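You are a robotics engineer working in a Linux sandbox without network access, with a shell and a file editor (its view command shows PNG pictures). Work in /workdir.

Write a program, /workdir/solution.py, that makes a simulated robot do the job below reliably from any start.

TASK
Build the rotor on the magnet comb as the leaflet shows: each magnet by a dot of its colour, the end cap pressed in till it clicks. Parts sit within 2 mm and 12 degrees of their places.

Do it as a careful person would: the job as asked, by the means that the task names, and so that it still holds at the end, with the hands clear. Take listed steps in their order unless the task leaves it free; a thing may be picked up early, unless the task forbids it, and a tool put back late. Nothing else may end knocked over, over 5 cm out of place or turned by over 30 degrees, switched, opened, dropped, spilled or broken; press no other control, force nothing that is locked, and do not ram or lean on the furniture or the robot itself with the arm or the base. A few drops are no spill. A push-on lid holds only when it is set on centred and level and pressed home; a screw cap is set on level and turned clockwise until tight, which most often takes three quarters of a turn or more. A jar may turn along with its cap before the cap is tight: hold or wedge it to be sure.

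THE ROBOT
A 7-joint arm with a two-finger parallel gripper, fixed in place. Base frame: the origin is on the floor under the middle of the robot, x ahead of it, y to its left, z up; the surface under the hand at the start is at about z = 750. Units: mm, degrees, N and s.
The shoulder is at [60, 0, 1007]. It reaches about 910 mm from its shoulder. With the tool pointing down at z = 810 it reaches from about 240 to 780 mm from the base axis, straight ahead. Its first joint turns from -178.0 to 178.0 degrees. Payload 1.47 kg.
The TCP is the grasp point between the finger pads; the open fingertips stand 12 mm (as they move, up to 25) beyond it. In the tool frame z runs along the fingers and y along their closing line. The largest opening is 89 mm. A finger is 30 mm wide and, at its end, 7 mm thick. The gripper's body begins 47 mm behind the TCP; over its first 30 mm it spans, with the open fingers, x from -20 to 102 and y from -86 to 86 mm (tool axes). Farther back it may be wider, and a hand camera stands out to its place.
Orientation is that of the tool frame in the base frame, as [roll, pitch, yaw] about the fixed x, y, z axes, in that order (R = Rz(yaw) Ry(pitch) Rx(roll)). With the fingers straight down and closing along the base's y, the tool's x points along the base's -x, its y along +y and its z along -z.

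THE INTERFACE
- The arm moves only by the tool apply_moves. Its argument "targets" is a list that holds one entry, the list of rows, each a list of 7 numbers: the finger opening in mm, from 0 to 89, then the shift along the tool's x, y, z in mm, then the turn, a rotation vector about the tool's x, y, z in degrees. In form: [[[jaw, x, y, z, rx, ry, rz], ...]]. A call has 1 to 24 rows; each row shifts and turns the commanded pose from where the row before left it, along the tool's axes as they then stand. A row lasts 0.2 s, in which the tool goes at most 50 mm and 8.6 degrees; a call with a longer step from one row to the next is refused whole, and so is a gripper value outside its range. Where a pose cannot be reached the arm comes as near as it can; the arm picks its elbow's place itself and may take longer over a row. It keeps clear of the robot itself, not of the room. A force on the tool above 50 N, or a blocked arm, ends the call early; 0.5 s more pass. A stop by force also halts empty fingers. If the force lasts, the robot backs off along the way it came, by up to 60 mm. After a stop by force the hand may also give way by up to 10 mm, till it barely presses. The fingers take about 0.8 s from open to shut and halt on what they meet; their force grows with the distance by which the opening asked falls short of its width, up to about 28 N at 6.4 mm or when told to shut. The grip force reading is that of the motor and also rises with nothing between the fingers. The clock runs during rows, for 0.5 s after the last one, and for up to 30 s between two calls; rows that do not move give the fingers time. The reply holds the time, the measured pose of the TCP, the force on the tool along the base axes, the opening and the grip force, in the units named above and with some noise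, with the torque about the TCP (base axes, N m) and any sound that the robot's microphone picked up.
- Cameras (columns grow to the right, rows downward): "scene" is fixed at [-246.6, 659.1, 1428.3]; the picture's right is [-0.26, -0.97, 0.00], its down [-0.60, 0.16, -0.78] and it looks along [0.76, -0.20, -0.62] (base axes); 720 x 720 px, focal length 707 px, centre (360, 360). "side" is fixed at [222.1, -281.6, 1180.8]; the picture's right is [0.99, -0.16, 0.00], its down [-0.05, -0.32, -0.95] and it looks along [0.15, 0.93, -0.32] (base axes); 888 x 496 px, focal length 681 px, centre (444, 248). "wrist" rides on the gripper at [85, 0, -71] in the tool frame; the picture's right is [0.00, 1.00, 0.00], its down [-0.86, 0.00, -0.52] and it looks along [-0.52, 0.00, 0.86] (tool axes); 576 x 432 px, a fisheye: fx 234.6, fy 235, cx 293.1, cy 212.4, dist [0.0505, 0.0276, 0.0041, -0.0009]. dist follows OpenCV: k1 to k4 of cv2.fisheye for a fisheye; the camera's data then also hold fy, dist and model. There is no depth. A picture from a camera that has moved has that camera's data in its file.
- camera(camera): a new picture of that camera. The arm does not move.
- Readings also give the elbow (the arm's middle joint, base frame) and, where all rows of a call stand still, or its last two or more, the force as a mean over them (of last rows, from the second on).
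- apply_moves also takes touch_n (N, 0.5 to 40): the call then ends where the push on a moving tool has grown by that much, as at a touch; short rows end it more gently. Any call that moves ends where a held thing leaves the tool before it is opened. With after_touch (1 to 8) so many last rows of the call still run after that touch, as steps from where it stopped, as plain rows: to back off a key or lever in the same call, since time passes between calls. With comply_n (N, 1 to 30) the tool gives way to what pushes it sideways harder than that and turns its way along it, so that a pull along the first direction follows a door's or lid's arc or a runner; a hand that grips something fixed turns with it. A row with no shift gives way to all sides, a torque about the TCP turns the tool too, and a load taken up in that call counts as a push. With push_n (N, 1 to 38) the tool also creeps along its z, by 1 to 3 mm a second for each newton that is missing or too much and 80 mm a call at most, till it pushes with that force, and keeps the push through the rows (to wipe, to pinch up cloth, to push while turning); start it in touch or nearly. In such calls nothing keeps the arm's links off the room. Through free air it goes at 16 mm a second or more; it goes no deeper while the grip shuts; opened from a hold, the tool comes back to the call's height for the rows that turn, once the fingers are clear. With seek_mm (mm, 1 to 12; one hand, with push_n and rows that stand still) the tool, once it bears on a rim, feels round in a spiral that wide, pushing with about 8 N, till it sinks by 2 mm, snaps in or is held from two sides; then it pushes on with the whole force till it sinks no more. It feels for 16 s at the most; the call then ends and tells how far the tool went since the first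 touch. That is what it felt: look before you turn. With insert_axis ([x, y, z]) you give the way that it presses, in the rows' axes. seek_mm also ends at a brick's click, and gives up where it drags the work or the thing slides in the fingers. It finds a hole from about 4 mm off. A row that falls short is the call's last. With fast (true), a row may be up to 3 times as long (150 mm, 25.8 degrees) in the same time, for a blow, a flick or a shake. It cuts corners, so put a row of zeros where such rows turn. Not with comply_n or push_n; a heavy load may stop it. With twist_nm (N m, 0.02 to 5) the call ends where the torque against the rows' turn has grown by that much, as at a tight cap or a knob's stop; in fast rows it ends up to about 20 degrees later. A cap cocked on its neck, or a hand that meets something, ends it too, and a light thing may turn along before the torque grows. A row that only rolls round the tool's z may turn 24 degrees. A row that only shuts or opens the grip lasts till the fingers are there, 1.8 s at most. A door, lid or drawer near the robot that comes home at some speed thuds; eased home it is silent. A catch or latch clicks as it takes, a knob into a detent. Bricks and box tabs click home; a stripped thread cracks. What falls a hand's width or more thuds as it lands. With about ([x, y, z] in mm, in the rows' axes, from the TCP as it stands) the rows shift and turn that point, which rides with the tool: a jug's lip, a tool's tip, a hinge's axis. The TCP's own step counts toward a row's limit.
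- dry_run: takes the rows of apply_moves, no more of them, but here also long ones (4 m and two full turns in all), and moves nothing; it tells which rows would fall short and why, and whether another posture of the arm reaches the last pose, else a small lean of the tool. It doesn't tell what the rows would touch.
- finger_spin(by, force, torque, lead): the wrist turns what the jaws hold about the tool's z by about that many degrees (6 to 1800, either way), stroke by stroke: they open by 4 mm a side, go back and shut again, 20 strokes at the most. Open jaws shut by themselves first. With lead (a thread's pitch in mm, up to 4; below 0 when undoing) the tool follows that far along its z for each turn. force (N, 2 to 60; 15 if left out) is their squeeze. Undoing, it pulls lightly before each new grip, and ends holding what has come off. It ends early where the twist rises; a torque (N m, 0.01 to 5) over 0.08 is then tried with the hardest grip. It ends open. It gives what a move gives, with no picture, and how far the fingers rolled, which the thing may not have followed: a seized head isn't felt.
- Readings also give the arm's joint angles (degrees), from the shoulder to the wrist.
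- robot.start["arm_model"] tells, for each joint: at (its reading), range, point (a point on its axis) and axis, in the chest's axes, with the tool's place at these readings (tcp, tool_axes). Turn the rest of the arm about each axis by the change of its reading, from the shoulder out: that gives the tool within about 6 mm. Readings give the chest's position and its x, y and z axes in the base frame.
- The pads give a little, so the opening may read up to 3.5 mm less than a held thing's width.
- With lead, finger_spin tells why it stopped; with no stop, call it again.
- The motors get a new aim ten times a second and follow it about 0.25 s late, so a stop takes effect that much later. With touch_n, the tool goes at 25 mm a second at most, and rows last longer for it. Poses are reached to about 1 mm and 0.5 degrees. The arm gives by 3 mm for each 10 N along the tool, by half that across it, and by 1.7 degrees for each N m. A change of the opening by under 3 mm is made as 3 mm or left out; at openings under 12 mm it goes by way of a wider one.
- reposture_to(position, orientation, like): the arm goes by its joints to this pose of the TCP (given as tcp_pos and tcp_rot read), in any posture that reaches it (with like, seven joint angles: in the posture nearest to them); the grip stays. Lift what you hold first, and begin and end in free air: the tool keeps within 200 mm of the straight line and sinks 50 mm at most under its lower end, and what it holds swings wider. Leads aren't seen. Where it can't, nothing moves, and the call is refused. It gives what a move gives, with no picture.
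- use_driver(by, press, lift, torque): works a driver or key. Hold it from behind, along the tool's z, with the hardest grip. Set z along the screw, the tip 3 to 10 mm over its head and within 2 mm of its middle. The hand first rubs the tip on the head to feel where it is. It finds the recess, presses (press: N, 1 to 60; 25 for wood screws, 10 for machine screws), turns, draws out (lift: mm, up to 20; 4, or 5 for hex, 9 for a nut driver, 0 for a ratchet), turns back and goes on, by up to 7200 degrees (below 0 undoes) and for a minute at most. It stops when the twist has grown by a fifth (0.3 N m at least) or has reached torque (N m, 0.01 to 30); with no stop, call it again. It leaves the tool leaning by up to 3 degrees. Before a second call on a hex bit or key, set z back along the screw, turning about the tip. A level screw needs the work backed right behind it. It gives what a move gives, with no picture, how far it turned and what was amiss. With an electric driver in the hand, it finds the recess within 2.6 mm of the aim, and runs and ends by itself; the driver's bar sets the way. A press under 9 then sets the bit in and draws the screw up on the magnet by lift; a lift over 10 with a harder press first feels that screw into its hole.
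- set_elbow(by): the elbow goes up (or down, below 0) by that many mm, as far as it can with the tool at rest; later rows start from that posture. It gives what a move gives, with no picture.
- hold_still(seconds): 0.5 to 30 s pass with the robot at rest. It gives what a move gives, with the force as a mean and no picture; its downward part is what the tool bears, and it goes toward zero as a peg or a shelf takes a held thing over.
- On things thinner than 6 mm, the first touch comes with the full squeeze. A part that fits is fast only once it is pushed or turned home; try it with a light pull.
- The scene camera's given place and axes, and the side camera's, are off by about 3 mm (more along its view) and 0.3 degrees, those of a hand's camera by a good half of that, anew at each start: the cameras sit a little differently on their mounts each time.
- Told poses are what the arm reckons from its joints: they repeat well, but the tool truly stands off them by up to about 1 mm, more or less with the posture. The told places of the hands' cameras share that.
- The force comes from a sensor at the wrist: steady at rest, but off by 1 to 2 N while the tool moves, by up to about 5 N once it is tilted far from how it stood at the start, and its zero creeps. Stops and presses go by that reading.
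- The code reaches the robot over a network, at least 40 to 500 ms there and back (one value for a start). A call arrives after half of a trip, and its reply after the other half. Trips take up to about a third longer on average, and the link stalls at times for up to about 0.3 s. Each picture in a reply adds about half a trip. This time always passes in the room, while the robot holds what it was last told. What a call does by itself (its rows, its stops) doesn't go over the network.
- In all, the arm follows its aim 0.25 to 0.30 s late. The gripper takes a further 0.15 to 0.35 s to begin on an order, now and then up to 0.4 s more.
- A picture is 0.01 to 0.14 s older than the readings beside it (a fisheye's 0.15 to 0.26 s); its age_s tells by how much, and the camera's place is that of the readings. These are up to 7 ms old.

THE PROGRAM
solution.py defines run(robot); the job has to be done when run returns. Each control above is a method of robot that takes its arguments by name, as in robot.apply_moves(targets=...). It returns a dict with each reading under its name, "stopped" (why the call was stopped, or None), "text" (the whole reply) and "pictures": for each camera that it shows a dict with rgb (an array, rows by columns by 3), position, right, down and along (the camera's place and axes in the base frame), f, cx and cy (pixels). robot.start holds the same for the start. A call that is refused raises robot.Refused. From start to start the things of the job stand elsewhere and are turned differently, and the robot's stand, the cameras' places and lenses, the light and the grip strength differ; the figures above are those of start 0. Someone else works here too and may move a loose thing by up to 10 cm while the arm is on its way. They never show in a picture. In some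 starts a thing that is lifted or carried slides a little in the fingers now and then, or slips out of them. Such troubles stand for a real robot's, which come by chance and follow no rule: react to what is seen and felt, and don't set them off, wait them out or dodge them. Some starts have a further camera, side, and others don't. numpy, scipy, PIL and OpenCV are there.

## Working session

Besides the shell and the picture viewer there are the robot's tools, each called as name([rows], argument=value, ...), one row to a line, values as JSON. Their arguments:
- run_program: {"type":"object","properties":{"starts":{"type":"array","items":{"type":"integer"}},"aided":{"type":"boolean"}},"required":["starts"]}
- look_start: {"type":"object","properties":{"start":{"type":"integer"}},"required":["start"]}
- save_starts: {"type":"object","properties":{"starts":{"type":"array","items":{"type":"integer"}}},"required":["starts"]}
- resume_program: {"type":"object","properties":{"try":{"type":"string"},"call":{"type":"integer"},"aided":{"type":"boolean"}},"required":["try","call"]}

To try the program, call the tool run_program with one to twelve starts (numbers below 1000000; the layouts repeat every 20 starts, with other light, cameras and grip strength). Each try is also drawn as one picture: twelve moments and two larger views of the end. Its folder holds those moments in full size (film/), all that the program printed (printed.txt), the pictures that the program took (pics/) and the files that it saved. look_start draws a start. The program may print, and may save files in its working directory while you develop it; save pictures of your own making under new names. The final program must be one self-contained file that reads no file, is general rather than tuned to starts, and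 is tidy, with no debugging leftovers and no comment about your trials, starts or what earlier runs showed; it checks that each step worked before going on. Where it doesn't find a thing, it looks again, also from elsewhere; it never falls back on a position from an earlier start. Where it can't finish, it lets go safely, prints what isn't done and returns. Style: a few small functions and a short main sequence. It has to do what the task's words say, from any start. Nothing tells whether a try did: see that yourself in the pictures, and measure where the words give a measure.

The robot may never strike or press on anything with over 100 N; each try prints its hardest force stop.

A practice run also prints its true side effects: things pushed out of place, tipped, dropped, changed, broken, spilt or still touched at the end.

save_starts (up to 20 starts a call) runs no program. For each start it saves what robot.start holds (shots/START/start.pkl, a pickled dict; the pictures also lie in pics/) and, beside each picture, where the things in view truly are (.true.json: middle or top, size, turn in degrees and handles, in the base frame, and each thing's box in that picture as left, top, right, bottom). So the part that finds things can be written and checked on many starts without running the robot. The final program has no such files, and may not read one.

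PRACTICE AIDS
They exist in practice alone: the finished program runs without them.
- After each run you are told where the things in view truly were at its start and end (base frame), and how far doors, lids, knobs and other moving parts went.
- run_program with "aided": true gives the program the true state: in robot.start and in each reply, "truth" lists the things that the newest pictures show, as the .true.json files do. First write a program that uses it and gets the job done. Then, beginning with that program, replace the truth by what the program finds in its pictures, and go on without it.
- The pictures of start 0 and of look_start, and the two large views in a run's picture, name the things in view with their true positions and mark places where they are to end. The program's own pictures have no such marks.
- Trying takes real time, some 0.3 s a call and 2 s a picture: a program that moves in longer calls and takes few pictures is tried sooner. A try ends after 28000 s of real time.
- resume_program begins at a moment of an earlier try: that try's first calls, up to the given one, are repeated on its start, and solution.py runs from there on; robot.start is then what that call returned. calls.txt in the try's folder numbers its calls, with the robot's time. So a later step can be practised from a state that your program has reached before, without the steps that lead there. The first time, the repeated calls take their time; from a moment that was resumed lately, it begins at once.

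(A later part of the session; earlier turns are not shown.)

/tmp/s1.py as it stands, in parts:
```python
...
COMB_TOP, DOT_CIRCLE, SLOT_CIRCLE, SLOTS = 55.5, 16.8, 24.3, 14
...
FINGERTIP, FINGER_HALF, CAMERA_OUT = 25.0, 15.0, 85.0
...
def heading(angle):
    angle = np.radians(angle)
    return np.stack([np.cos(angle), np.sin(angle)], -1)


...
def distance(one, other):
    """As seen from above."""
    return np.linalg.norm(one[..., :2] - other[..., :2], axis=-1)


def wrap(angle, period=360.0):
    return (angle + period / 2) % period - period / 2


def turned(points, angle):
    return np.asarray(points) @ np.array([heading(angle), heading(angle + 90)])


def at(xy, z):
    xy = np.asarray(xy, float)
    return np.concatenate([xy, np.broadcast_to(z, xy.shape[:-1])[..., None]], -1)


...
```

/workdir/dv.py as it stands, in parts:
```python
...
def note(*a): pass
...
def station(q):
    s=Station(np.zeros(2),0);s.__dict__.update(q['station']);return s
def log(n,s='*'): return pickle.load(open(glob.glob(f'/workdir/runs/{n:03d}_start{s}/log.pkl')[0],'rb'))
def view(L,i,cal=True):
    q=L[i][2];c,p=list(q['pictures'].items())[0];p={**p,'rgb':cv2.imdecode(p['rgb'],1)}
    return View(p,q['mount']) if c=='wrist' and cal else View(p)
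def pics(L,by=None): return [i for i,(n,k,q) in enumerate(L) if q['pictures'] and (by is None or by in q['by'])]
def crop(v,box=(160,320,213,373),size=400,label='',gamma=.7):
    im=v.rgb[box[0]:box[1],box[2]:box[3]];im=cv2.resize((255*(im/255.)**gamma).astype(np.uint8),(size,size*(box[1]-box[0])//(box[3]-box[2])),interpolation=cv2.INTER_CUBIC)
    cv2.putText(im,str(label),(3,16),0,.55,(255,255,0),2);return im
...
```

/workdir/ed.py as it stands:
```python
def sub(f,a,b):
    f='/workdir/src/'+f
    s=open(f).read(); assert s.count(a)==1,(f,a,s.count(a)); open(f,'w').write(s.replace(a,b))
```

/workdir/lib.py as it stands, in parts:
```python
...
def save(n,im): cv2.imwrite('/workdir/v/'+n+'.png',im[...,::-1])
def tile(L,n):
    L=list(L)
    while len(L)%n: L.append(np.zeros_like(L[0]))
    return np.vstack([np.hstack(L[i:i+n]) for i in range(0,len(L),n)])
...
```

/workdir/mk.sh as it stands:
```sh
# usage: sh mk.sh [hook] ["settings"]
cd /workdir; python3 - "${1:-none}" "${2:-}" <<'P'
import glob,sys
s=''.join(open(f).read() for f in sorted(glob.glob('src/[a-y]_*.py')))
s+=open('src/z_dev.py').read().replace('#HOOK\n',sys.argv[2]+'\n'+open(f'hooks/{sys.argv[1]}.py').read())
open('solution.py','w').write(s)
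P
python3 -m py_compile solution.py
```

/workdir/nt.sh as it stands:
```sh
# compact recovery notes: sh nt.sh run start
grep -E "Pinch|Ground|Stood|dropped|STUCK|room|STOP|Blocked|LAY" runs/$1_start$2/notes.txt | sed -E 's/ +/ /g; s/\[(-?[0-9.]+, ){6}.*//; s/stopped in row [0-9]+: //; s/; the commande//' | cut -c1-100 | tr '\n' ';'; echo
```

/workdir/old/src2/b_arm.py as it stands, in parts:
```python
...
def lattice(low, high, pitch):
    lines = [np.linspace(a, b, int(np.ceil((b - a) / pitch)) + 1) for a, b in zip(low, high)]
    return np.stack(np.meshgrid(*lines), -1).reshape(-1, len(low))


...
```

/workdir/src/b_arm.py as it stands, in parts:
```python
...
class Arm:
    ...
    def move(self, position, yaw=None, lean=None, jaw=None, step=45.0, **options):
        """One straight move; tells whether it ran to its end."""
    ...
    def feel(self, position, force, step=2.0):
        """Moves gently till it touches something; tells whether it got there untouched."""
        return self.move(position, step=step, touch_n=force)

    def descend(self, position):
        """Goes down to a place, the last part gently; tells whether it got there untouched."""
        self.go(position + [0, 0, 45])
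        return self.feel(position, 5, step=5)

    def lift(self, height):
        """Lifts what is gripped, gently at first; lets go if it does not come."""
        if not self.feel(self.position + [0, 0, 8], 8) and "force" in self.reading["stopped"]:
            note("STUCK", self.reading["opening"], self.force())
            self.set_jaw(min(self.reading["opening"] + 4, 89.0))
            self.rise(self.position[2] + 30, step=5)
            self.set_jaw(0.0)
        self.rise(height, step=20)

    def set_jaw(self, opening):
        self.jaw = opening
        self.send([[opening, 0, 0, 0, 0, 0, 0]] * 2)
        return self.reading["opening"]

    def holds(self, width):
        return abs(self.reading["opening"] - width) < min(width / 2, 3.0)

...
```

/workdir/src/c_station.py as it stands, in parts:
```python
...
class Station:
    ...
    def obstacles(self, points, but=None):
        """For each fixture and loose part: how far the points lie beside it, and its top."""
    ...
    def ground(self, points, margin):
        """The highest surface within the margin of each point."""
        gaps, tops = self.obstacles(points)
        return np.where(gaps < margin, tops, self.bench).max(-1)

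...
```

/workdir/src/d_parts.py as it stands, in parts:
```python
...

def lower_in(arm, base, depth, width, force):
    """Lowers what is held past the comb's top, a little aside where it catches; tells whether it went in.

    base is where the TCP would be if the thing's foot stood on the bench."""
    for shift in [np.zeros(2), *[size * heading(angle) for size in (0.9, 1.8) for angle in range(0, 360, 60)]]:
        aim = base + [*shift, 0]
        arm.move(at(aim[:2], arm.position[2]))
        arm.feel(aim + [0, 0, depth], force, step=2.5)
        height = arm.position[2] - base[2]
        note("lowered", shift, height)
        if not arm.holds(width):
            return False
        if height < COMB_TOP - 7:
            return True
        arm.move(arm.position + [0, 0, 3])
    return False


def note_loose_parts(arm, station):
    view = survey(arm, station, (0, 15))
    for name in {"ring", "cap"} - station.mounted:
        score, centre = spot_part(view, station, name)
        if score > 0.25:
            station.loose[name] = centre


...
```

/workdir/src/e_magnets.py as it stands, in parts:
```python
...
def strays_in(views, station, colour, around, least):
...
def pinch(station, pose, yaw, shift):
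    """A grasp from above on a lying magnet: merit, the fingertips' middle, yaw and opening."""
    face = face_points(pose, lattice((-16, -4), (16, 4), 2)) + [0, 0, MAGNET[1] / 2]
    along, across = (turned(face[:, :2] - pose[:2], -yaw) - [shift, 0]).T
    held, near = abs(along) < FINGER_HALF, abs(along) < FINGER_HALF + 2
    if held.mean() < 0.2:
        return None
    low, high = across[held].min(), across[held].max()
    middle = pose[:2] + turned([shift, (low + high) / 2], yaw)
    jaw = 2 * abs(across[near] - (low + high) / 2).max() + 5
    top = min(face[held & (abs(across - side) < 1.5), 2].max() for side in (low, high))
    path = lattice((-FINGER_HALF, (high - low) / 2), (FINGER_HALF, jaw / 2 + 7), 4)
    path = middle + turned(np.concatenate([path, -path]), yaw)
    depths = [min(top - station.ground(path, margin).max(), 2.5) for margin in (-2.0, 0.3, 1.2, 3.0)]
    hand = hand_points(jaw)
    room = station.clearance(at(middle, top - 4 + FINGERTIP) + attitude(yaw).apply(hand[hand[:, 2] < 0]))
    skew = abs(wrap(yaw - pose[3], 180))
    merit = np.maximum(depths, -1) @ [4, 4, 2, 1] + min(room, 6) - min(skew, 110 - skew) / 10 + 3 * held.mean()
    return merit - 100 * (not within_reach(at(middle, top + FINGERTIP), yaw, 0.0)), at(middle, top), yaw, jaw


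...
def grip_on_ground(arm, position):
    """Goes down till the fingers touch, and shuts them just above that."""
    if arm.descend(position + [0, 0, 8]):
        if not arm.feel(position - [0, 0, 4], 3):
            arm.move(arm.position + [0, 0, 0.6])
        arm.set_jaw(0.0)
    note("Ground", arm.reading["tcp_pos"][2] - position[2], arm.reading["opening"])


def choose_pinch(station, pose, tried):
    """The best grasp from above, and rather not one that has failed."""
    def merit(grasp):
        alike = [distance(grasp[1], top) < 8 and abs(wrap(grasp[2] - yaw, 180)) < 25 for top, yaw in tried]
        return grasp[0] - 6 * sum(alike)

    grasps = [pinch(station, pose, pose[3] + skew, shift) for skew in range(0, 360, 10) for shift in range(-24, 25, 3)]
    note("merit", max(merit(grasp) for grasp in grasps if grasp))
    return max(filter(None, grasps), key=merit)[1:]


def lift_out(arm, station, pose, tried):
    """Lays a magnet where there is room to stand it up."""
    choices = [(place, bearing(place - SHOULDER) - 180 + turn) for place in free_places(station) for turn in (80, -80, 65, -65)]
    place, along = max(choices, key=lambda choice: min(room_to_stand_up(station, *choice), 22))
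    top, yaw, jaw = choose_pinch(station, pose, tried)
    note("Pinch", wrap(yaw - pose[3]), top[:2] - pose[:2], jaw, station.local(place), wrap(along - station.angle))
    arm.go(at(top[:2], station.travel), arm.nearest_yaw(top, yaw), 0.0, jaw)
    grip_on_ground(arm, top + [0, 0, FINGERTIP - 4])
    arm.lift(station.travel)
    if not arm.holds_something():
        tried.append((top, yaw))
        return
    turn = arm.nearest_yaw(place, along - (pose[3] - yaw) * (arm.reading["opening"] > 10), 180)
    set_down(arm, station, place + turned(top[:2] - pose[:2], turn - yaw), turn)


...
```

```bash
cd /workdir; for s in 16 19 0; do echo == $s; sh nt.sh 013 $s; done; grep stray runs/013_start16/notes.txt | sed -E 's/ +/ /g' | awk -F'[][]' '$2<215' | cut -c1-110
```

```text
== 16
[86] dropped 36.35;[99] dropped 40.52;[124] dropped 46.39;[137] dropped 3.17;[155] room -4.5;[155] Pinch 0.0 [ 2.16 23.9 ] 13.0 [ 0. -180.] -172.54;[161] Ground 6.56 0.0;[169] room -4.5;[169] Pinch 90.0 [ 5.98 -0.46] 37.0 [ 0. -180.] -172.54;[175] Ground 6.52 0.0;[183] room -4.5;[183] Pinch 120.0 [0. 0.] 36.71 [ 0. -180.] -172.54;[189] Ground 7.81 0.0;[197] room -4.5;[197] Pinch 130.0 [8.02 9.44] 34.66 [ 0. -180.] -172.54;[203] Ground 7.0 0.0;[211] room -4.5;[211] Pinch 0.0 [ 2.22 23.9 ] 13.0 [ 0. -180.] -172.54;[217] Ground 7.07 0.0;[225] room -4.5;[225] Pinch 90.0 [ 5.98 -0.49] 37.0 [ 0. -180.] -172.54;[231] Ground 5.9 0.0;[239] room -4.5;[239] Pinch 120.0 [0. 0.] 36.71 [ 0. -180.] -172.54;[245] Ground 6.02 0.0;[253] room -4.5;[253] Pinch 0.0 [-0.23 -2.99] 13.0 [ 0. -180.] -172.54;[259] Ground 7.07 0.0;[267] room -4.5;[267] Pinch 130.0 [8.04 9.42] 34.66 [ 0. -180.] -172.54;[273] Ground 7.8 0.0;[281] room -4.5;[281] Pinch 0.0 [ 2.51 23.87] 13.0 [ 0. -180.] -172.54;[287] Ground 8.69 0.0;[295] room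 -4.5;[295] Pinch 0.0 [0.56 5.97] 13.0 [ 0. -180.] -172.54;[301] Ground 7.89 0.0;[309] room -4.5;[309] Pinch 50.0 [-2.14 2.1 ] 34.66 [ 0. -180.] -172.54;[315] Ground 6.18 0.0;[323] room -4.5;[323] Pinch 50.0 [-2.13 2.11] 34.65 [ 0. -180.] -172.54;[329] Ground 6.89 0.0;[337] room -4.5;[337] Pinch 0.0 [ -1.11 -11.95] 13.0 [ 0. -180.] -172.54;[343] Ground 7.94 0.0;[351] room -4.5;[351] Pinch 0.0 [ 1.32 14.94] 13.0 [ 0. -180.] -172.54;[357] Ground 7.21 0.0;[365] room -4.5;[365] Pinch 90.0 [-2.99 0.27] 36.99 [ 0. -180.] -172.54;[371] Ground 7.45 0.0;
== 19
[61] dropped 75.33;[74] dropped 49.16;[111] dropped 72.72;[157] room -11.03;[157] Pinch 0.0 [ 7.09 -5.54] 13.0 [ 30. -165.] -31.14;[162] Ground -3.49 4.0;[174] room 22.85;[184] Ground 0.51 4.0;[188] Stood -0.05 [ 0.1 -1.2 0.9] ;[206] dropped 44.04;[285] room -inf;[285] Pinch 0.0 [-0.08 -3. ] 13.0 [ 30. -165.] -31.14;[291] Ground -1.04 8.0;[303] room 22.85;[313] Ground 0.11 8.0;[317] Stood -0.75 [-0.2 -1.2 1. ] ;[392] room -6.14;[392] Pinch 0.0 [-2.85 0.92] 13.0 [ 30. -165.] -31.14;[398] Ground 5.71 0.0;[406] room -6.62;[406] Pinch 0.0 [-2.85 0.95] 13.0 [ 30. -165.] -31.14;[412] Ground 5.15 0.0;[420] room -6.56;[420] Pinch 0.0 [-2.85 0.94] 13.0 [ 30. -165.] -31.14;[426] Ground 4.79 0.0;[434] room -6.58;[434] Pinch 60.0 [0. 0.] 36.7 [ 30. -165.] -31.14;[440] Ground 7.53 0.0;[448] room -5.44;[448] Pinch 60.0 [0. 0.] 36.71 [ 30. -165.] -31.14;[454] Ground -2.82 4.0;[466] room 22.71;[476] Ground 0.21 4.0;[480] Stood -0.75 [-0.1 -1.1 0.4] ;
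== 0
[61] dropped 11.14;[86] dropped 54.13;[99] dropped 55.96;[124] dropped 85.9;[158] room -inf;[158] Pinch 0.0 [0. 0.] 13.0 [ -15. -150.] -143.99;[164] Ground 8.25 0.0;[172] room -inf;[172] Pinch 120.0 [0. 0.] 36.7 [ -15. -150.] -143.99;[178] Ground 0.51 8.0;[190] room 17.39;[200] Ground 0.01 8.0;[204] Stood -0.25 [0. 0. 0.4] ;[316] room -52.92;[316] Pinch 0.0 [-13.9 11.43] 13.0 [ -15. -150.] -143.99;[322] Ground -0.35 8.0;[334] room 21.76;[344] Ground 0.31 8.0;[348] Stood -0.65 [-0.2 0.2 0.4] ;
[149] stray [441.34 103.45 758.22 -0.02 -1.54] 0.56 TRUE [441.0, 104.0, 758.0] 89.0 90
[149] stray [404.63 159.56 758.58 95.42 2.56] 0.52 TRUE [405.0, 160.0, 758.0] 5.0 90
[149] stray [393.34 143.14 761.38 84.45 -1.02] 0.4 TRUE [394.0, 144.0, 760.0] 88.0 90
[149] stray [397.17 96.3 773.04 191.4 90. ] 0.3 TRUE [397.0, 97.0, 772.0] -77.0 0
[155] stray [404.74 159.54 758.42 95.34 1.54] 0.52 TRUE [405.0, 160.0, 758.0] 5.0 90
[155] stray [393.54 143.22 761.7 84.83 -0.51] 0.37 TRUE [394.0, 144.0, 760.0] 88.0 90
[155] stray [441.33 103.62 758.9 178.26 -7.04] 0.55 TRUE [441.0, 104.0, 758.0] 89.0 90
[155] stray [396.92 96.48 772.86 191.4 90. ] 0.32 TRUE [397.0, 97.0, 772.0] -77.0 0
[169] stray [393.81 143.33 762.02 85.6 0.51] 0.36 TRUE [394.0, 144.0, 760.0] 88.0 90
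[169] stray [441.54 103.62 758.38 177.74 -8.96] 0.54 TRUE [441.0, 104.0, 758.0] 89.0 90
[169] stray [404.95 159.69 758.42 94.96 1.02] 0.52 TRUE [405.0, 160.0, 758.0] 5.0 90
[169] stray [396.96 96.69 772.8 192.6 90. ] 0.31 TRUE [397.0, 97.0, 772.0] -77.0 0
[183] stray [393.53 143.14 761.38 84.58 -1.02] 0.36 TRUE [394.0, 144.0, 760.0] 88.0 90
[183] stray [404.72 159.52 758.1 94.96 1.02] 0.52 TRUE [405.0, 160.0, 758.0] 5.0 90
[183] stray [441.33 103.57 758.22 -1.62 7.42] 0.55 TRUE [441.0, 104.0, 758.0] 89.0 90
[183] stray [413.41 100.23 759.02 13.25 4.86] 0.14 TRUE [397.0, 97.0, 772.0] -77.0 0
[183] stray [396.81 96.5 772.5 191.4 90. ] 0.32 TRUE [397.0, 97.0, 772.0] -77.0 0
[197] stray [441.34 103.55 757.9 -1.1 6.4 ] 0.55 TRUE [441.0, 104.0, 758.0] 89.0 90
[197] stray [393.53 143.33 761.7 85.34 0. ] 0.37 TRUE [394.0, 144.0, 760.0] 88.0 90
[197] stray [404.62 159.66 757.9 94.9 1.02] 0.53 TRUE [405.0, 160.0, 758.0] 5.0 90
[197] stray [396.81 96.44 772.14 190.44 90. ] 0.32 TRUE [397.0, 97.0, 772.0] -77.0 0
[211] stray [441.26 103.73 758.38 -1.98 7.94] 0.55 TRUE [441.0, 104.0, 758.0] 89.0 90
[211] stray [393.44 143.29 761.7 84.7 -1.54] 0.36 TRUE [394.0, 144.0, 760.0] 88.0 90
[211] stray [404.65 159.61 758.58 95.86 1.54] 0.52 TRUE [405.0, 160.0, 758.0] 5.0 90
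[211] stray [396.83 96.64 772.32 189.96 90. ] 0.33 TRUE [397.0, 97.0, 772.0] -77.0 0
```

```bash
cd /workdir; cat > cl.py <<'P'
from dv import *
L=log(int(sys.argv[1]),int(sys.argv[2]))
for i in eval(sys.argv[3]):
    n,k,q=L[i]
    if n=='camera': continue
    print(i,'/'.join(q['by'][-3:-1]),len(k.get('targets',[[]])[0]),k.get('touch_n',''),q['tcp_pos'],q['tcp_rot'][2],q['wrist_force'],q['opening'],np.round(q['joint angles']).astype(int).tolist(),(q['stopped'] or '')[11:50])
P
python3 cl.py 13 16 "[156,157,158,159,160,171,172,173,174,185,186,187,188]"; python3 cl.py 13 19 "[394,395,396,397,451,452,453]";python3 cl.py 13 0 "[160,161,162,163]"; python3 - <<'P'
from dv import *
L=log(13,16);L2=log(13,19);L3=log(13,0)
print(L[158][2]['text'][:900])
save('a',tile([crop(view(l,k),(10,150,223,363),440,k) for l,k in ((L,150),(L2,387),(L3,153))],3))
P
```

```text
156 go/move 2  [395.0, 167.7, 838.6] -95.3 [0.0, 0.0, -0.3] 13.2 [-5, -7, 32, 147, 6, 39, 118] 
157 feel/move 11 5 [395.7, 167.5, 793.6] -95.3 [0.3, -0.1, 0.3] 13.2 [-5, 2, 32, 148, -2, 30, 123] 
158 feel/move 8 3 [395.9, 167.9, 791.2] -95.3 [0.2, -0.2, 0.3] 13.2 [-5, 2, 31, 148, -2, 30, 124] row 4: the force on the tool changed by
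159 grip_on_ground/move 2  [395.8, 167.9, 791.2] -95.3 [-0.1, -0.1, 0.5] 13.2 [-5, 2, 32, 148, -2, 30, 124] 
160 grip_on_ground/set_jaw 2  [396.0, 167.9, 791.4] -95.1 [0.1, -0.1, -0.3] 0.0 [-5, 2, 32, 148, -2, 29, 123] 
171 feel/move 11 5 [399.6, 142.9, 792.4] -4.2 [0.0, 0.1, 0.4] 37.2 [10, 1, 12, 150, 0, 29, 28] 
172 feel/move 7 3 [400.0, 143.4, 790.5] -4.2 [-0.1, 0.0, 0.3] 37.2 [10, 1, 12, 150, -1, 29, 28] row 3: the force on the tool changed by
173 grip_on_ground/move 2  [400.3, 143.2, 790.5] -4.7 [0.0, 0.0, 0.1] 37.2 [10, 1, 12, 149, 0, 30, 27] 
174 grip_on_ground/set_jaw 2  [400.1, 143.3, 791.4] -4.7 [0.1, 0.1, 0.3] 0.0 [10, 1, 12, 149, 0, 30, 27] 
185 feel/move 11 5 [393.6, 143.6, 792.1] 24.5 [0.1, 0.1, 0.6] 36.4 [15, 0, 8, 151, 0, 29, -2] 
186 feel/move 8 3 [393.9, 143.7, 790.6] 24.5 [0.3, -0.2, 0.4] 36.4 [15, 0, 8, 151, 0, 29, -2] row 3: the force on the tool changed by
187 grip_on_ground/move 2  [393.4, 143.5, 791.9] 24.5 [0.4, 0.1, 0.2] 36.4 [15, 0, 8, 151, -1, 28, -1] 
188 grip_on_ground/set_jaw 2  [393.4, 143.5, 791.9] 24.5 [0.5, 0.0, 0.6] 0.0 [15, 0, 8, 151, -1, 28, -1] 
394 feel/move 10 5 [297.2, 479.0, 793.1] -17.9 [-0.3, -0.2, 0.1] 12.8 [77, 27, -14, 113, 10, 42, 75] 
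395 feel/move 7 3 [297.5, 479.3, 790.9] -17.9 [0.2, 0.1, 0.5] 12.8 [77, 27, -14, 113, 10, 41, 75] row 3: the force on the tool changed by
396 grip_on_ground/move 2  [297.4, 479.3, 791.0] -17.9 [0.2, 0.0, 0.5] 12.8 [77, 27, -14, 113, 10, 41, 75] 
397 grip_on_ground/set_jaw 2  [297.6, 479.2, 791.3] -17.9 [-0.1, -0.2, 0.1] 0.0 [77, 27, -14, 113, 10, 41, 75] 
451 feel/move 7 3 [300.6, 477.6, 780.4] 42.7 [0.3, -0.1, 0.3] 37.2 [72, 28, -9, 113, 6, 40, 16] row 7: the force on the tool changed by
452 grip_on_ground/move 2  [300.5, 477.7, 781.4] 42.7 [-0.1, -0.1, -0.3] 37.2 [72, 28, -9, 113, 6, 40, 16] 
453 grip_on_ground/set_jaw 2  [300.7, 477.8, 781.5] 42.7 [-0.1, -0.1, -0.3] 4.0 [72, 28, -9, 113, 6, 40, 16] 
160 feel/move 11 5 [289.1, 559.9, 790.1] -72.4 [0.3, 0.1, 0.3] 12.4 [77, 38, -11, 94, 9, 48, 135] 
161 feel/move 8 3 [289.4, 560.0, 789.2] -72.4 [0.7, 0.0, -0.2] 12.4 [77, 38, -11, 94, 9, 48, 135] row 3: the force on the tool changed by
162 grip_on_ground/move 2  [289.5, 559.4, 790.0] -72.4 [1.4, -0.3, 0.2] 12.4 [76, 39, -11, 93, 9, 49, 134] 
163 grip_on_ground/set_jaw 2  [289.0, 559.5, 790.3] -72.3 [-0.2, 0.3, -0.1] 0.0 [76, 38, -11, 93, 9, 49, 134] 
time_s: 280.7
tcp_pos: [395.9, 167.9, 791.2]
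tcp_rot: [179.9, 0.1, -95.3]
wrist_force: [0.2, -0.2, 0.3]
wrist_torque: [0.04, -0.01, -0.02]
opening: 13.2
gripper_force: 0.0
joint angles: [-5.3, 2.5, 31.4, 148.3, -2.5, 29.6, 123.6]
elbow: [120.0, 22.0, 1297.9]
joints allow a turn about the tool's z of: [50.0, -300.0]
chest position: [0.1, 0.1, 1007.1]
chest axes: [[1.0, 0.0, 0.0], [0.0, 1.0, 0.0], [0.0, 0.0, 1.0]]
stopped in row 4: the force on the tool changed by as much as was asked; the commanded pose now lies on the row's line, as far along as the tool got
```

View /workdir/v/a.png

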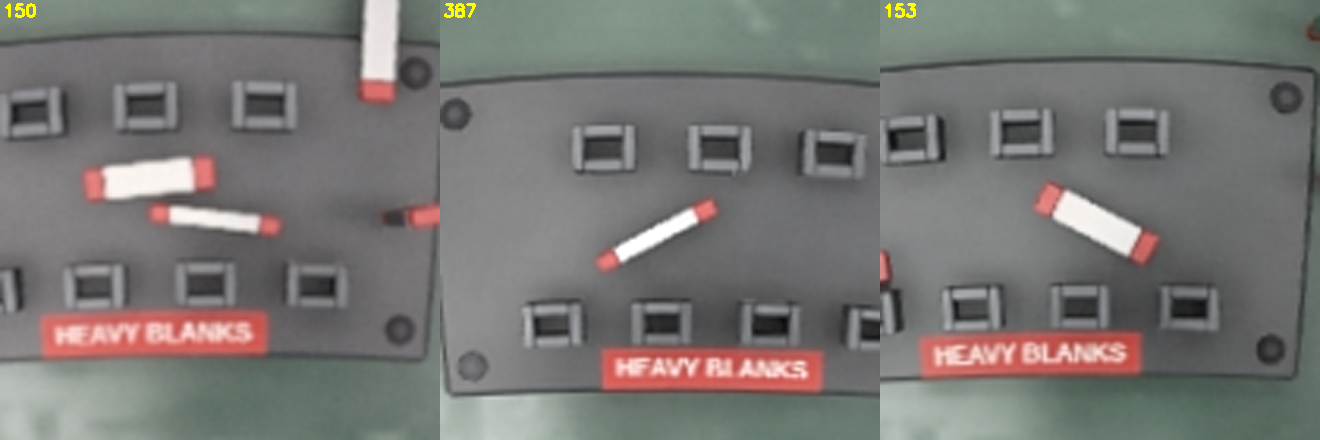

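```bash
cd /workdir; python3 - <<'P'
from ed import sub
s=open('src/d_parts.py').read()
a,b=s.index('def lower_in'),s.index('def note_loose_parts')
s=s[:a]+'''def lower_in(arm, base, depth, width, force):
    """Lowers what is held past the comb's top; tells whether it went in.

    base is where the TCP would be if the thing's foot stood on the bench."""
    return arm.work_down(base + [0, 0, depth], base[2] + COMB_TOP - 7, force) and arm.holds(width)


'''+s[b:]
open('src/d_parts.py','w').write(s)
sub('b_arm.py','''    def lift(self, height):''','''    def work_down(self, position, enough, force):
        """Feels its way down, a little aside where it catches; tells whether it got below the height enough."""
        for shift in [np.zeros(2), *[size * heading(angle) for size in (0.9, 1.8) for angle in range(0, 360, 60)]]:
            self.move(at(position[:2] + shift, self.position[2]))
            self.feel(position + [*shift, 0], force, step=2.5)
            note("lowered", shift, self.position[2] - enough)
            if self.position[2] < enough:
                return True
            self.move(self.position + [0, 0, 3])
        return False

    def lift(self, height):''')
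sub('e_magnets.py','''    if arm.descend(position + [0, 0, 8]):
        if not arm.feel(position - [0, 0, 4], 3):
            arm.move(arm.position + [0, 0, 0.6])
        arm.set_jaw(0.0)
''','''    if not arm.descend(position + [0, 0, 15]):
        arm.move(arm.position + [0, 0, 3])
    if arm.work_down(position - [0, 0, 4], position[2] + 3, 3):
        arm.move(arm.position + [0, 0, 0.6])
        arm.set_jaw(0.0)
''')
sub('e_magnets.py','(FINGER_HALF, jaw / 2 + 7), 4)','(FINGER_HALF, jaw / 2 + 7), 2)')
sub('e_magnets.py','''        tried.append((top, yaw))
        return
''','''        tried.append((top, yaw))
        if station.strays:
            station.last_pick = station.strays[len(tried) % len(station.strays)][:2]
        return
''')
P
python3 - <<'P'
from dv import *
import time
for r,s,i,pose in ((13,19,394,None),(13,0,160,None),(13,16,157,None),(13,16,171,None)):
    L=log(r,s);st=station(L[i][2]);K=[k for k in pics(L,'strays_round') if k<i][-3:]
    V=[view(L,k) for k in K];sv=st.strays;st.strays=[];P=strays_in(V,st,'red',V[0].position[:2],0.3);st.strays=sv
    pose=min(P,key=lambda p:distance(p,st.last_pick))
    t=time.time();G=[(pinch(st,pose,pose[3]+k,sh),k,sh) for k in range(0,180,10) for sh in range(-24,25,3)];G=sorted([g for g in G if g[0]],key=lambda g:-g[0][0])
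    def gap(g):
        _,m,yaw,jaw=g;p=lattice((-15,jaw/2),(15,jaw/2+7),.5);p=m[:2]+turned(np.concatenate([p,-p]),yaw);ga,to=st.obstacles(p);return ga[:,to>760].min().round(1)
    print(s,pose.round(1),round(time.time()-t,1),[(round(g[0],1),k,sh,round(g[3]),float(gap(g))) for g,k,sh in G[:6]])
    q=L[i][2];print('   used',gap((0,np.array(q['tcp_pos']),q['tcp_rot'][2],q['opening'])))
P
```

```text
19 [300.3 477.9 761.8 162.1  -4.9] 0.8 [(np.float64(11.6), 0, 0, 13, -0.5), (np.float64(11.6), 0, 3, 13, -0.5), (np.float64(11.3), 0, 6, 13, -0.5), (np.float64(11.1), 0, 9, 13, -0.5), (np.float64(10.8), 0, 12, 13, -1.7), (np.float64(10.6), 170, 0, 18, -1.5)]
   used -0.2
0 [288.6 559.7 758.5 107.9   0. ] 1.5 [(np.float64(21.0), 120, 0, 37, 0.4), (np.float64(11.6), 0, -3, 13, -0.3), (np.float64(11.6), 0, 0, 13, -0.3), (np.float64(11.6), 0, 3, 13, -0.3), (np.float64(11.3), 0, -6, 13, -0.3), (np.float64(11.0), 0, -9, 13, -1.3)]
   used 0.4
16 [393.6 143.2 762.   85.   -0.5] 1.6 [(np.float64(9.8), 90, -6, 37, -4.3), (np.float64(9.7), 0, 24, 13, -4.5), (np.float64(8.8), 100, -6, 38, -4.3), (np.float64(8.8), 100, -3, 38, -4.3), (np.float64(8.6), 170, -21, 15, -4.4), (np.float64(8.4), 170, -24, 15, -4.4)]
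   used -4.3
16 [393.8 143.3 762.1  85.    0. ] 1.5 [(np.float64(10.0), 90, -6, 37, -4.3), (np.float64(9.7), 0, 24, 13, -4.4), (np.float64(9.0), 100, -6, 38, -4.4), (np.float64(8.8), 170, -21, 15, -4.4), (np.float64(8.6), 170, -24, 15, -4.4), (np.float64(8.1), 160, -18, 19, -4.3)]
   used -4.3
```

```bash
cd /workdir; python3 - <<'P'
from ed import sub
sub('e_magnets.py','''    grasps = [pinch(station, pose, pose[3] + skew, shift) for skew in range(0, 360, 10) for shift in range(-24, 25, 3)]
''','''    grasps = [pinch(station, pose, station.angle + turn, shift) for turn in range(0, 360, 5) for shift in np.arange(-24, 25, 1.5)]
''')
sub('e_magnets.py','''    depths = [min(top - station.ground(path, margin).max(), 2.5) for margin in (-2.0, 0.3, 1.2, 3.0)]
''','''    depths = top - station.ground(path, np.array([-2.0, 0.3, 1.0, 2.5])[:, None, None]).max(-1)
''')
sub('e_magnets.py','np.maximum(depths, -1) @','np.clip(depths, -1, 2.5) @')
P
python3 - <<'P'
from dv import *
import time
for r,s,i,pose in ((13,19,394,None),(13,0,160,None),(13,16,157,None),(12,18,255,None),(12,15,160,None)):
    L=log(r,s);st=station(L[i][2]);K=[k for k in pics(L,'strays_round') if k<i][-3:]
    V=[view(L,k) for k in K];sv=st.strays;st.strays=[];P=strays_in(V,st,'red',V[0].position[:2],0.3);st.strays=sv
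    pose=min(P,key=lambda p:distance(p,st.last_pick))
    t=time.time();G=[(pinch(st,pose,st.angle+k,sh),k,sh) for k in range(0,360,5) for sh in np.arange(-24,25,1.5)];G=sorted([g for g in G if g[0] and g[1]<180],key=lambda g:-g[0][0])
    def gap(g):
        _,m,yaw,jaw=g;p=lattice((-15,jaw/2),(15,jaw/2+7),.5);p=m[:2]+turned(np.concatenate([p,-p]),yaw);ga,to=st.obstacles(p);return ga[:,to>m[2]-1].min().round(1)
    print(s,pose.round(1),round(wrap(pose[3]-st.angle,180)),round(time.time()-t,1),[(float(round(g[0],1)),k,float(sh),round(g[3]),float(gap(g))) for g,k,sh in G[:5]])
P
```

```text
19 [300.3 477.9 761.8 162.1  -4.9] 27 3.3 [(28.3, 90, 0.0, 37, 1.2), (21.3, 90, -1.5, 37, 0.7), (20.7, 80, -3.0, 35, 0.6), (20.6, 80, -4.5, 35, 0.6), (11.4, 25, -1.5, 14, -0.6)]
0 [288.6 559.7 758.5 107.9   0. ] -27 5.8 [(28.3, 90, 0.0, 37, 1.2), (27.8, 95, -1.5, 36, 1.1), (21.3, 90, 1.5, 37, 0.7), (20.8, 95, 0.0, 36, 0.6), (20.7, 100, -1.5, 35, 0.4)]
16 [393.6 143.2 762.   85.   -0.5] -5 5.5 [(30.1, 90, 6.0, 38, 1.2), (23.1, 90, 7.5, 38, 0.6), (9.8, 85, 6.0, 37, -0.9), (9.8, 85, 7.5, 37, -1.4), (9.7, 175, 24.0, 13, -1.2)]
18 [446.  111.3 753.4  23.1  -6.4] -67 4.5 [(22.9, 95, 24.0, 16, 0.6), (22.3, 30, -13.5, 38, 0.5), (21.8, 30, -15.0, 38, 2.0), (21.1, 90, 24.0, 18, 0.4), (21.0, 90, 22.5, 17, 0.4)]
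15 [263.8 372.4 757.3  90.3  -2.8] -45 5.4 [(29.5, 105, 4.5, 29, 1.1), (29.4, 105, 6.0, 28, 1.5), (29.3, 100, 3.0, 30, 1.3), (29.1, 100, 4.5, 31, 1.1), (28.9, 95, 1.5, 32, 1.5)]
```

```bash
cd /workdir; sh mk.sh drop "SEED=1;PROB=0.45;FAR=55;DROPS={'red':2,'blue':2}"
```

```text
(no output)
```

run_program(starts=[16,8,6,13,10,2], aided=true)

```text
start 16: the program ran to its end; ended at 2545 s after 1318 calls; force stops 0; side effects: none; picture: runs/014_start16/film.png
truly, at the start (base frame, mm): steel rotor ring middle [361.0, -51.0, 769.0], turned 122.0 degrees; red magnet blank middle [378.0, 202.0, 772.0], turned -90.0 degrees; red magnet blank middle [378.0, 174.0, 772.0], turned -90.0 degrees; red magnet blank middle [378.0, 146.0, 772.0], turned -90.0 degrees; red magnet blank middle [378.0, 118.0, 772.0], turned -90.0 degrees; red magnet blank middle [422.0, 188.0, 772.0], turned -90.0 degrees; red magnet blank middle [422.0, 160.0, 772.0], turned -90.0 degrees; red magnet blank middle [422.0, 132.0, 772.0], turned -90.0 degrees; blue magnet blank middle [378.0, -138.0, 772.0], turned -90.0 degrees; blue magnet blank middle [378.0, -166.0, 772.0], turned -90.0 degrees; blue magnet blank middle [378.0, -194.0, 772.0], turned -90.0 degrees; blue magnet blank middle [378.0, -222.0, 772.0], turned -90.0 degrees; blue magnet blank middle [422.0, -152.0, 772.0], turned -90.0 degrees; blue magnet blank middle [422.0, -180.0, 772.0], turned -90.0 degrees; blue magnet blank middle [422.0, -208.0, 772.0], turned -90.0 degrees; spoked end cap middle [514.0, -180.0, 761.0], turned -29.0 degrees
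truly, at the end (base frame, mm): 
[159] STUCK 16.8 [ 0.4 -0.3  0.1]
[178] STOP stopped in row 3: the held thing left the tool; the commande ['mount_magnets', 'recover_magnet', 'lift_out'] 6 [-103. -111.] 789.0
[269] STOP stopped in row 3: the held thing left the tool; the commande ['mount_magnets', 'recover_magnet', 'lift_out'] 6 [-102. -112.] 788.0
[370] STOP stopped in row 4: the held thing left the tool; the commande ['mount_magnets', 'take_magnet', 'lift'] 4 [ 184. -112.] 868.0
[450] STUCK 15.6 [ 0.2 -0.7  0.4]
[1290] MOVED [-19.9   10.52] 0.04
[1309] HEARD snap
The rotor is built.
real 1991

start 8: the program ran to its end; ended at 879 s after 534 calls; force stops 0; side effects: none; picture: runs/014_start8/film.png
truly, at the start (base frame, mm): steel rotor ring middle [483.0, 198.0, 769.0], turned 21.0 degrees; red magnet blank middle [336.0, 410.0, 772.0], turned -45.0 degrees; red magnet blank middle [356.0, 390.0, 772.0], turned -45.0 degrees; red magnet blank middle [376.0, 371.0, 772.0], turned -45.0 degrees; red magnet blank middle [396.0, 351.0, 772.0], turned -45.0 degrees; red magnet blank middle [377.0, 431.0, 772.0], turned -45.0 degrees; red magnet blank middle [397.0, 412.0, 772.0], turned -45.0 degrees; red magnet blank middle [417.0, 392.0, 772.0], turned -45.0 degrees; blue magnet blank middle [577.0, 170.0, 772.0], turned -45.0 degrees; blue magnet blank middle [597.0, 150.0, 772.0], turned -45.0 degrees; blue magnet blank middle [617.0, 130.0, 772.0], turned -45.0 degrees; blue magnet blank middle [636.0, 111.0, 772.0], turned -45.0 degrees; blue magnet blank middle [618.0, 191.0, 772.0], turned -45.0 degrees; blue magnet blank middle [638.0, 171.0, 772.0], turned -45.0 degrees; blue magnet blank middle [658.0, 152.0, 772.0],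 turned -45.0 degrees; spoked end cap middle [751.0, 182.0, 761.0], turned 110.0 degrees
truly, at the end (base frame, mm): steel rotor ring middle [565.0, 339.0, 793.0], turned 46.0 degrees; red magnet blank middle [589.0, 347.0, 790.0], turned -72.0 degrees; red magnet blank middle [568.0, 316.0, 790.0], turned 4.0 degrees; red magnet blank middle [574.0, 363.0, 790.0], turned -20.0 degrees; red magnet blank middle [552.0, 360.0, 790.0], turned 32.0 degrees; red magnet blank middle [586.0, 326.0, 790.0], turned -123.0 degrees; red magnet blank middle [542.0, 343.0, 790.0], turned -98.0 degrees; red magnet blank middle [549.0, 323.0, 790.0], turned -45.0 degrees; blue magnet blank middle [583.0, 357.0, 790.0], turned -44.0 degrees; blue magnet blank middle [563.0, 364.0, 790.0], turned 5.0 degrees; blue magnet blank middle [545.0, 353.0, 790.0], turned 58.0 degrees; blue magnet blank middle [590.0, 337.0, 790.0], turned -93.0 degrees; blue magnet blank middle [543.0, 331.0, 790.0], turned -71.0 degrees; blue magnet blank middle [558.0, 317.0, 790.0], turned -15.0 degrees; blue magnet blank middle [578.0, 319.0, 790.0], turned 34.0 degrees; spoked end cap middle [565.0, 339.0, 818.0], turned 134.0 degrees
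[206] STOP stopped in row 11: the held thing left the tool; the command ['mount_magnets', 'insert_magnet', 'insert_magnet'] 18 [ 23. -67.] 868.0
[524] HEARD snap
The rotor is built.
real 694

start 6: the program ran to its end; ended at 1296 s after 717 calls; force stops 0; side effects: none; picture: runs/014_start6/film.png
truly, at the start (base frame, mm): steel rotor ring middle [343.0, 211.0, 769.0], turned 121.0 degrees; red magnet blank middle [195.0, 410.0, 772.0], turned -45.0 degrees; red magnet blank middle [215.0, 390.0, 772.0], turned -45.0 degrees; red magnet blank middle [235.0, 371.0, 772.0], turned -45.0 degrees; red magnet blank middle [254.0, 351.0, 772.0], turned -45.0 degrees; red magnet blank middle [236.0, 431.0, 772.0], turned -45.0 degrees; red magnet blank middle [256.0, 412.0, 772.0], turned -45.0 degrees; red magnet blank middle [276.0, 392.0, 772.0], turned -45.0 degrees; blue magnet blank middle [436.0, 170.0, 772.0], turned -45.0 degrees; blue magnet blank middle [455.0, 150.0, 772.0], turned -45.0 degrees; blue magnet blank middle [475.0, 130.0, 772.0], turned -45.0 degrees; blue magnet blank middle [495.0, 111.0, 772.0], turned -45.0 degrees; blue magnet blank middle [477.0, 191.0, 772.0], turned -45.0 degrees; blue magnet blank middle [496.0, 171.0, 772.0], turned -45.0 degrees; blue magnet blank middle [516.0, 152.0, 772.0], turned -45.0 degrees; spoked end cap middle [611.0, 205.0, 761.0], turned 9.0 degrees
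truly, at the end (base frame, mm): steel rotor ring middle [424.0, 339.0, 793.0], turned 156.0 degrees; red magnet blank middle [446.0, 348.0, 790.0], turned -72.0 degrees; red magnet blank middle [444.0, 327.0, 790.0], turned 59.0 degrees; red magnet blank middle [432.0, 362.0, 790.0], turned -22.0 degrees; red magnet blank middle [427.0, 316.0, 790.0], turned 5.0 degrees; red magnet blank middle [411.0, 360.0, 790.0], turned 31.0 degrees; red magnet blank middle [400.0, 342.0, 790.0], turned -97.0 degrees; red magnet blank middle [407.0, 322.0, 790.0], turned -45.0 degrees; blue magnet blank middle [441.0, 357.0, 790.0], turned -45.0 degrees; blue magnet blank middle [421.0, 363.0, 790.0], turned 6.0 degrees; blue magnet blank middle [329.0, 202.0, 754.0], turned 45.0 degrees; blue magnet blank middle [328.0, 202.0, 760.0], turned -133.0 degrees; blue magnet blank middle [404.0, 353.0, 790.0], turned 59.0 degrees; blue magnet blank middle [401.0, 331.0, 790.0], turned -68.0 degrees; blue magnet blank middle [416.0, 316.0, 790.0], turned -19.0 degrees; spoked end cap middle [611.0, 205.0, 761.0], turned 9.0 degrees
Stopped, as a dropped blue magnet cannot be stood up. Not done: the blue magnets, the end cap.
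real 1014

start 13: the program ran to its end; ended at 1226 s after 820 calls; force stops 0; side effects: none; picture: runs/014_start13/film.png
truly, at the start (base frame, mm): steel rotor ring middle [348.0, -160.0, 769.0], turned -163.0 degrees; red magnet blank middle [378.0, 52.0, 772.0], turned -90.0 degrees; red magnet blank middle [378.0, 24.0, 772.0], turned -90.0 degrees; red magnet blank middle [378.0, -4.0, 772.0], turned -90.0 degrees; red magnet blank middle [378.0, -32.0, 772.0], turned -90.0 degrees; red magnet blank middle [422.0, 38.0, 772.0], turned -90.0 degrees; red magnet blank middle [422.0, 10.0, 772.0], turned -90.0 degrees; red magnet blank middle [422.0, -18.0, 772.0], turned -90.0 degrees; blue magnet blank middle [378.0, -288.0, 772.0], turned -90.0 degrees; blue magnet blank middle [378.0, -316.0, 772.0], turned -90.0 degrees; blue magnet blank middle [378.0, -344.0, 772.0], turned -90.0 degrees; blue magnet blank middle [378.0, -372.0, 772.0], turned -90.0 degrees; blue magnet blank middle [422.0, -302.0, 772.0], turned -90.0 degrees; blue magnet blank middle [422.0, -330.0, 772.0], turned -90.0 degrees; blue magnet blank middle [422.0, -358.0, 772.0], turned -90.0 degrees; spoked end cap middle [524.0, -382.0, 761.0], turned -24.0 degrees
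truly, at the end (base frame, mm): steel rotor ring middle [490.0, -160.0, 793.0], turned -133.0 degrees; red magnet blank middle [512.0, -149.0, 790.0], turned -63.0 degrees; red magnet blank middle [496.0, -184.0, 790.0], turned 14.0 degrees; red magnet blank middle [495.0, -137.0, 790.0], turned -13.0 degrees; red magnet blank middle [475.0, -141.0, 790.0], turned -141.0 degrees; red magnet blank middle [466.0, -160.0, 790.0], turned -90.0 degrees; red magnet blank middle [475.0, -179.0, 790.0], turned -36.0 degrees; red magnet blank middle [511.0, -171.0, 790.0], turned 66.0 degrees; blue magnet blank middle [505.0, -179.0, 790.0], turned 39.0 degrees; blue magnet blank middle [505.0, -141.0, 790.0], turned -39.0 degrees; blue magnet blank middle [484.0, -137.0, 790.0], turned -166.0 degrees; blue magnet blank middle [514.0, -160.0, 790.0], turned 90.0 degrees; blue magnet blank middle [468.0, -150.0, 790.0], turned -117.0 degrees; blue magnet blank middle [468.0, -171.0, 790.0], turned -64.0 degrees; blue magnet blank middle [485.0, -184.0, 790.0], turned -12.0 degrees; spoked end cap middle [490.0, -160.0, 818.0], turned 29.0 degrees
[811] HEARD snap
The rotor is built.
real 1001

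start 10: the program ran to its end; ended at 772 s after 479 calls; force stops 1, the hardest at 50 N; side effects: none; picture: runs/014_start10/film.png
truly, at the start (base frame, mm): steel rotor ring middle [379.0, 505.0, 769.0], turned -140.0 degrees; red magnet blank middle [266.0, 410.0, 772.0], turned -45.0 degrees; red magnet blank middle [286.0, 390.0, 772.0], turned -45.0 degrees; red magnet blank middle [305.0, 371.0, 772.0], turned -45.0 degrees; red magnet blank middle [325.0, 351.0, 772.0], turned -45.0 degrees; red magnet blank middle [307.0, 431.0, 772.0], turned -45.0 degrees; red magnet blank middle [327.0, 412.0, 772.0], turned -45.0 degrees; red magnet blank middle [346.0, 392.0, 772.0], turned -45.0 degrees; blue magnet blank middle [506.0, 170.0, 772.0], turned -45.0 degrees; blue magnet blank middle [526.0, 150.0, 772.0], turned -45.0 degrees; blue magnet blank middle [546.0, 130.0, 772.0], turned -45.0 degrees; blue magnet blank middle [566.0, 111.0, 772.0], turned -45.0 degrees; blue magnet blank middle [547.0, 191.0, 772.0], turned -45.0 degrees; blue magnet blank middle [567.0, 171.0, 772.0], turned -45.0 degrees; blue magnet blank middle [587.0, 152.0, 772.0], turned -45.0 degrees; spoked end cap middle [412.0, 260.0, 761.0], turned 99.0 degrees
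truly, at the end (base frame, mm): steel rotor ring middle [495.0, 340.0, 793.0], turned 71.0 degrees; red magnet blank middle [518.0, 347.0, 790.0], turned -70.0 degrees; red magnet blank middle [503.0, 363.0, 790.0], turned -19.0 degrees; red magnet blank middle [482.0, 360.0, 790.0], turned 34.0 degrees; red magnet blank middle [515.0, 327.0, 790.0], turned -122.0 degrees; red magnet blank middle [471.0, 342.0, 790.0], turned -97.0 degrees; red magnet blank middle [478.0, 322.0, 790.0], turned -44.0 degrees; red magnet blank middle [498.0, 315.0, 790.0], turned 7.0 degrees; blue magnet blank middle [512.0, 357.0, 790.0], turned -45.0 degrees; blue magnet blank middle [492.0, 364.0, 790.0], turned 8.0 degrees; blue magnet blank middle [474.0, 352.0, 790.0], turned 60.0 degrees; blue magnet blank middle [472.0, 331.0, 790.0], turned -71.0 degrees; blue magnet blank middle [519.0, 337.0, 790.0], turned -98.0 degrees; blue magnet blank middle [487.0, 317.0, 790.0], turned -20.0 degrees; blue magnet blank middle [507.0, 319.0, 790.0], turned 32.0 degrees; spoked end cap middle [495.0, 340.0, 818.0], turned 136.0 degrees
[347] STOP stopped in row 24: the force on the tool passed its limit at ['mount_magnets', 'recover_magnet', 'lift_out'] 24 [-120. -178.] 778.0
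[470] HEARD snap
The rotor is built.
real 597

start 2: the program ran to its end; ended at 1402 s after 765 calls; force stops 0; side effects: none; picture: runs/014_start2/film.png
truly, at the start (base frame, mm): steel rotor ring middle [380.0, 336.0, 769.0], turned -87.0 degrees; red magnet blank middle [230.0, 516.0, 772.0], turned -45.0 degrees; red magnet blank middle [250.0, 496.0, 772.0], turned -45.0 degrees; red magnet blank middle [270.0, 477.0, 772.0], turned -45.0 degrees; red magnet blank middle [290.0, 457.0, 772.0], turned -45.0 degrees; red magnet blank middle [271.0, 538.0, 772.0], turned -45.0 degrees; red magnet blank middle [291.0, 518.0, 772.0], turned -45.0 degrees; red magnet blank middle [311.0, 498.0, 772.0], turned -45.0 degrees; blue magnet blank middle [471.0, 276.0, 772.0], turned -45.0 degrees; blue magnet blank middle [491.0, 256.0, 772.0], turned -45.0 degrees; blue magnet blank middle [510.0, 236.0, 772.0], turned -45.0 degrees; blue magnet blank middle [530.0, 217.0, 772.0], turned -45.0 degrees; blue magnet blank middle [512.0, 297.0, 772.0], turned -45.0 degrees; blue magnet blank middle [532.0, 277.0, 772.0], turned -45.0 degrees; blue magnet blank middle [551.0, 258.0, 772.0], turned -45.0 degrees; spoked end cap middle [591.0, 310.0, 761.0], turned -70.0 degrees
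truly, at the end (base frame, mm): 
[756] HEARD snap
The rotor is built.
real 1070
```

```bash
cd /workdir; cat > nt.sh <<'P'
grep -E "Pinch|Ground|Stood|dropped|STUCK|STOP|Blocked|LAY" runs/$1_start$2/notes.txt | sed -E 's/ +/ /g; s/\[(-?[0-9.]+, ){6}.*//; s/stopped in row [0-9]+: //; s/; the command.*\]( [0-9]+ )/\1/; s/(Pinch [^ ]+) \[[^]]*\] ([0-9]+)[.0-9]* (\[[^]]*\]).*/\1 j\2 \3/; s/\[[0-9]+\] Ground/G/; s/(Stood [^ ]+).*/\1/; s/([0-9])\.[0-9]+/\1/g; s/\. /,/g; s/\.\]/]/g' | cut -c1-70 | tr '\n' ';'; echo
P
for s in 16 6 10 2 13; do echo == $s; sh nt.sh 014 $s; done
```

```text
== 16
[86] dropped 12;[99] dropped 41;[151] Pinch 80 j39 [ -0,-180];G 1 16;[159] STUCK 16 [ 0 -0 0];[169] Pinch 178 j14 [ 30,-165];G 2 0;[178] STOP the held thing left the tool 6 [-103,-111] 789;[186] Pinch -168 j18 [ -0,-180];G 0 7;G 0 7;[221] Stood -0;[260] Pinch -1 j13 [ 30,-165];G 2 0;[269] STOP the held thing left the tool 6 [-102,-112] 788;[277] Pinch -1 j13 [ 30,-165];G 1 7;G 0 7;[312] Stood -0;[348] dropped 16;[370] STOP the held thing left the tool 4 [ 184,-112] 868;[396] dropped 8;[442] Pinch 69 j37 [ 30,-165];G -2 15;[450] STUCK 15 [ 0 -0 0];[460] Pinch 178 j13 [ 30,-165];G -2 4;G 1 4;[494] Stood -0;[509] Pinch -0 j13 [ 30,-165];G -0 7;G 0 7;[543] Stood -0;[558] Pinch 179 j13 [ 30,-165];G 0 7;G 0 7;[592] Stood -0;[607] Pinch -2 j14 [ 30,-165];G -2 4;[633] Pinch -166 j20 [ 30,-165];G -2 4;[716] Blocked 0 0 12;[735] Pinch -178 j13 [ -45,-165];G -1 4;G 1 4;[769] Stood 0;[784] Pinch -178 j14 [ -45,-165];G 0 7;[803] Pinch 179 j13 [ -45,-165];G -2 7;[822] Pinch 179 j13 [ -45,-165];G -3 7;[841] Pinch -178 j13 [ -75,-180];G -3 7;G 1 7;[875] Stood 0;G 1 7;[911] Stood 0;[926] Pinch -1 j13 [ 30,-165];G -2 4;G 0 4;[960] Stood -0;[975] Pinch 2 j14 [ 30,-165];G -3 4;G 1 7;[1018] Stood 0;
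== 6
[73] dropped 49;[98] dropped 52;[129] Blocked 0 0 4;[272] dropped 50;[285] dropped 34;[344] Pinch -28 j25 [ 30,-165];G 12 25;[396] Pinch -79 j37 [ 30,-165];G 0 32;[453] Pinch -19 j23 [ 30,-165];G -0 8;[474] Pinch 179 j13 [ 30,-165];G -3 8;[493] Pinch 178 j13 [ 30,-165];G -3 8;[512] Pinch 178 j13 [ 30,-165];G -3 8;[531] Pinch 178 j13 [ 30,-165];G -3 8;[550] Pinch 178 j13 [ 30,-165];G -3 8;[569] Pinch 178 j14 [ 30,-165];G -3 8;[588] Pinch 177 j14 [ 30,-165];G -3 8;[607] Pinch 177 j14 [ 30,-165];G -3 8;[626] Pinch 178 j14 [ 30,-165];G -3 8;[645] Pinch 178 j13 [ 30,-165];G -3 8;[664] Pinch 178 j13 [ 30,-165];G -3 8;[683] Pinch 178 j13 [ 30,-165];G -3 8;[702] Pinch 178 j13 [ 30,-165];G -3 8;
== 10
[97] dropped 27;[149] Pinch 0 j13 [-120,-180];G 1 7;G 0 7;[184] Stood 0;[202] dropped 9;[289] dropped 3;[336] Pinch 178 j13 [-120,-180];G -1 7;[347] STOP the force on the tool passed its limit at ['mount_magnets',;G 1 7;[370] Stood 0;
== 2
[97] dropped 39;[110] dropped 19;[156] Pinch -90 j37 [ 15,-180];G 0 32;G 1 8;[218] Stood 2;[257] Pinch 179 j13 [ 15,-180];G -3 3;G 1 3;[291] Stood 3;[339] dropped 10;[376] dropped 7;[422] Pinch 0 j13 [ -30,-165];G 1 8;G 1 8;[462] Stood 1;[483] Pinch -179 j13 [ -30,-165];G 0 8;[502] Pinch -88 j37 [ 60,-180];G 1 32;G 1 8;[536] Stood 2;G 1 8;[566] Stood 0;
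== 13
[74] dropped 22;[135] dropped 52;[153] Pinch -6 j16 [ -15,-135];G -0 8;G 0 8;[188] Stood 0;[227] Pinch -162 j22 [ -15,-135];G 1 8;G 0 8;[261] Stood 0;[297] dropped 5;[334] dropped 22;[392] Pinch 1 j13 [ -15,-135];G -1 8;G 0 8;[426] Stood -0;[640] Pinch 178 j13 [ -15,-135];G 0 0;[670] Pinch 2 j14 [ -15,-135];G 0 8;G 0 8;[705] Stood 0;
```

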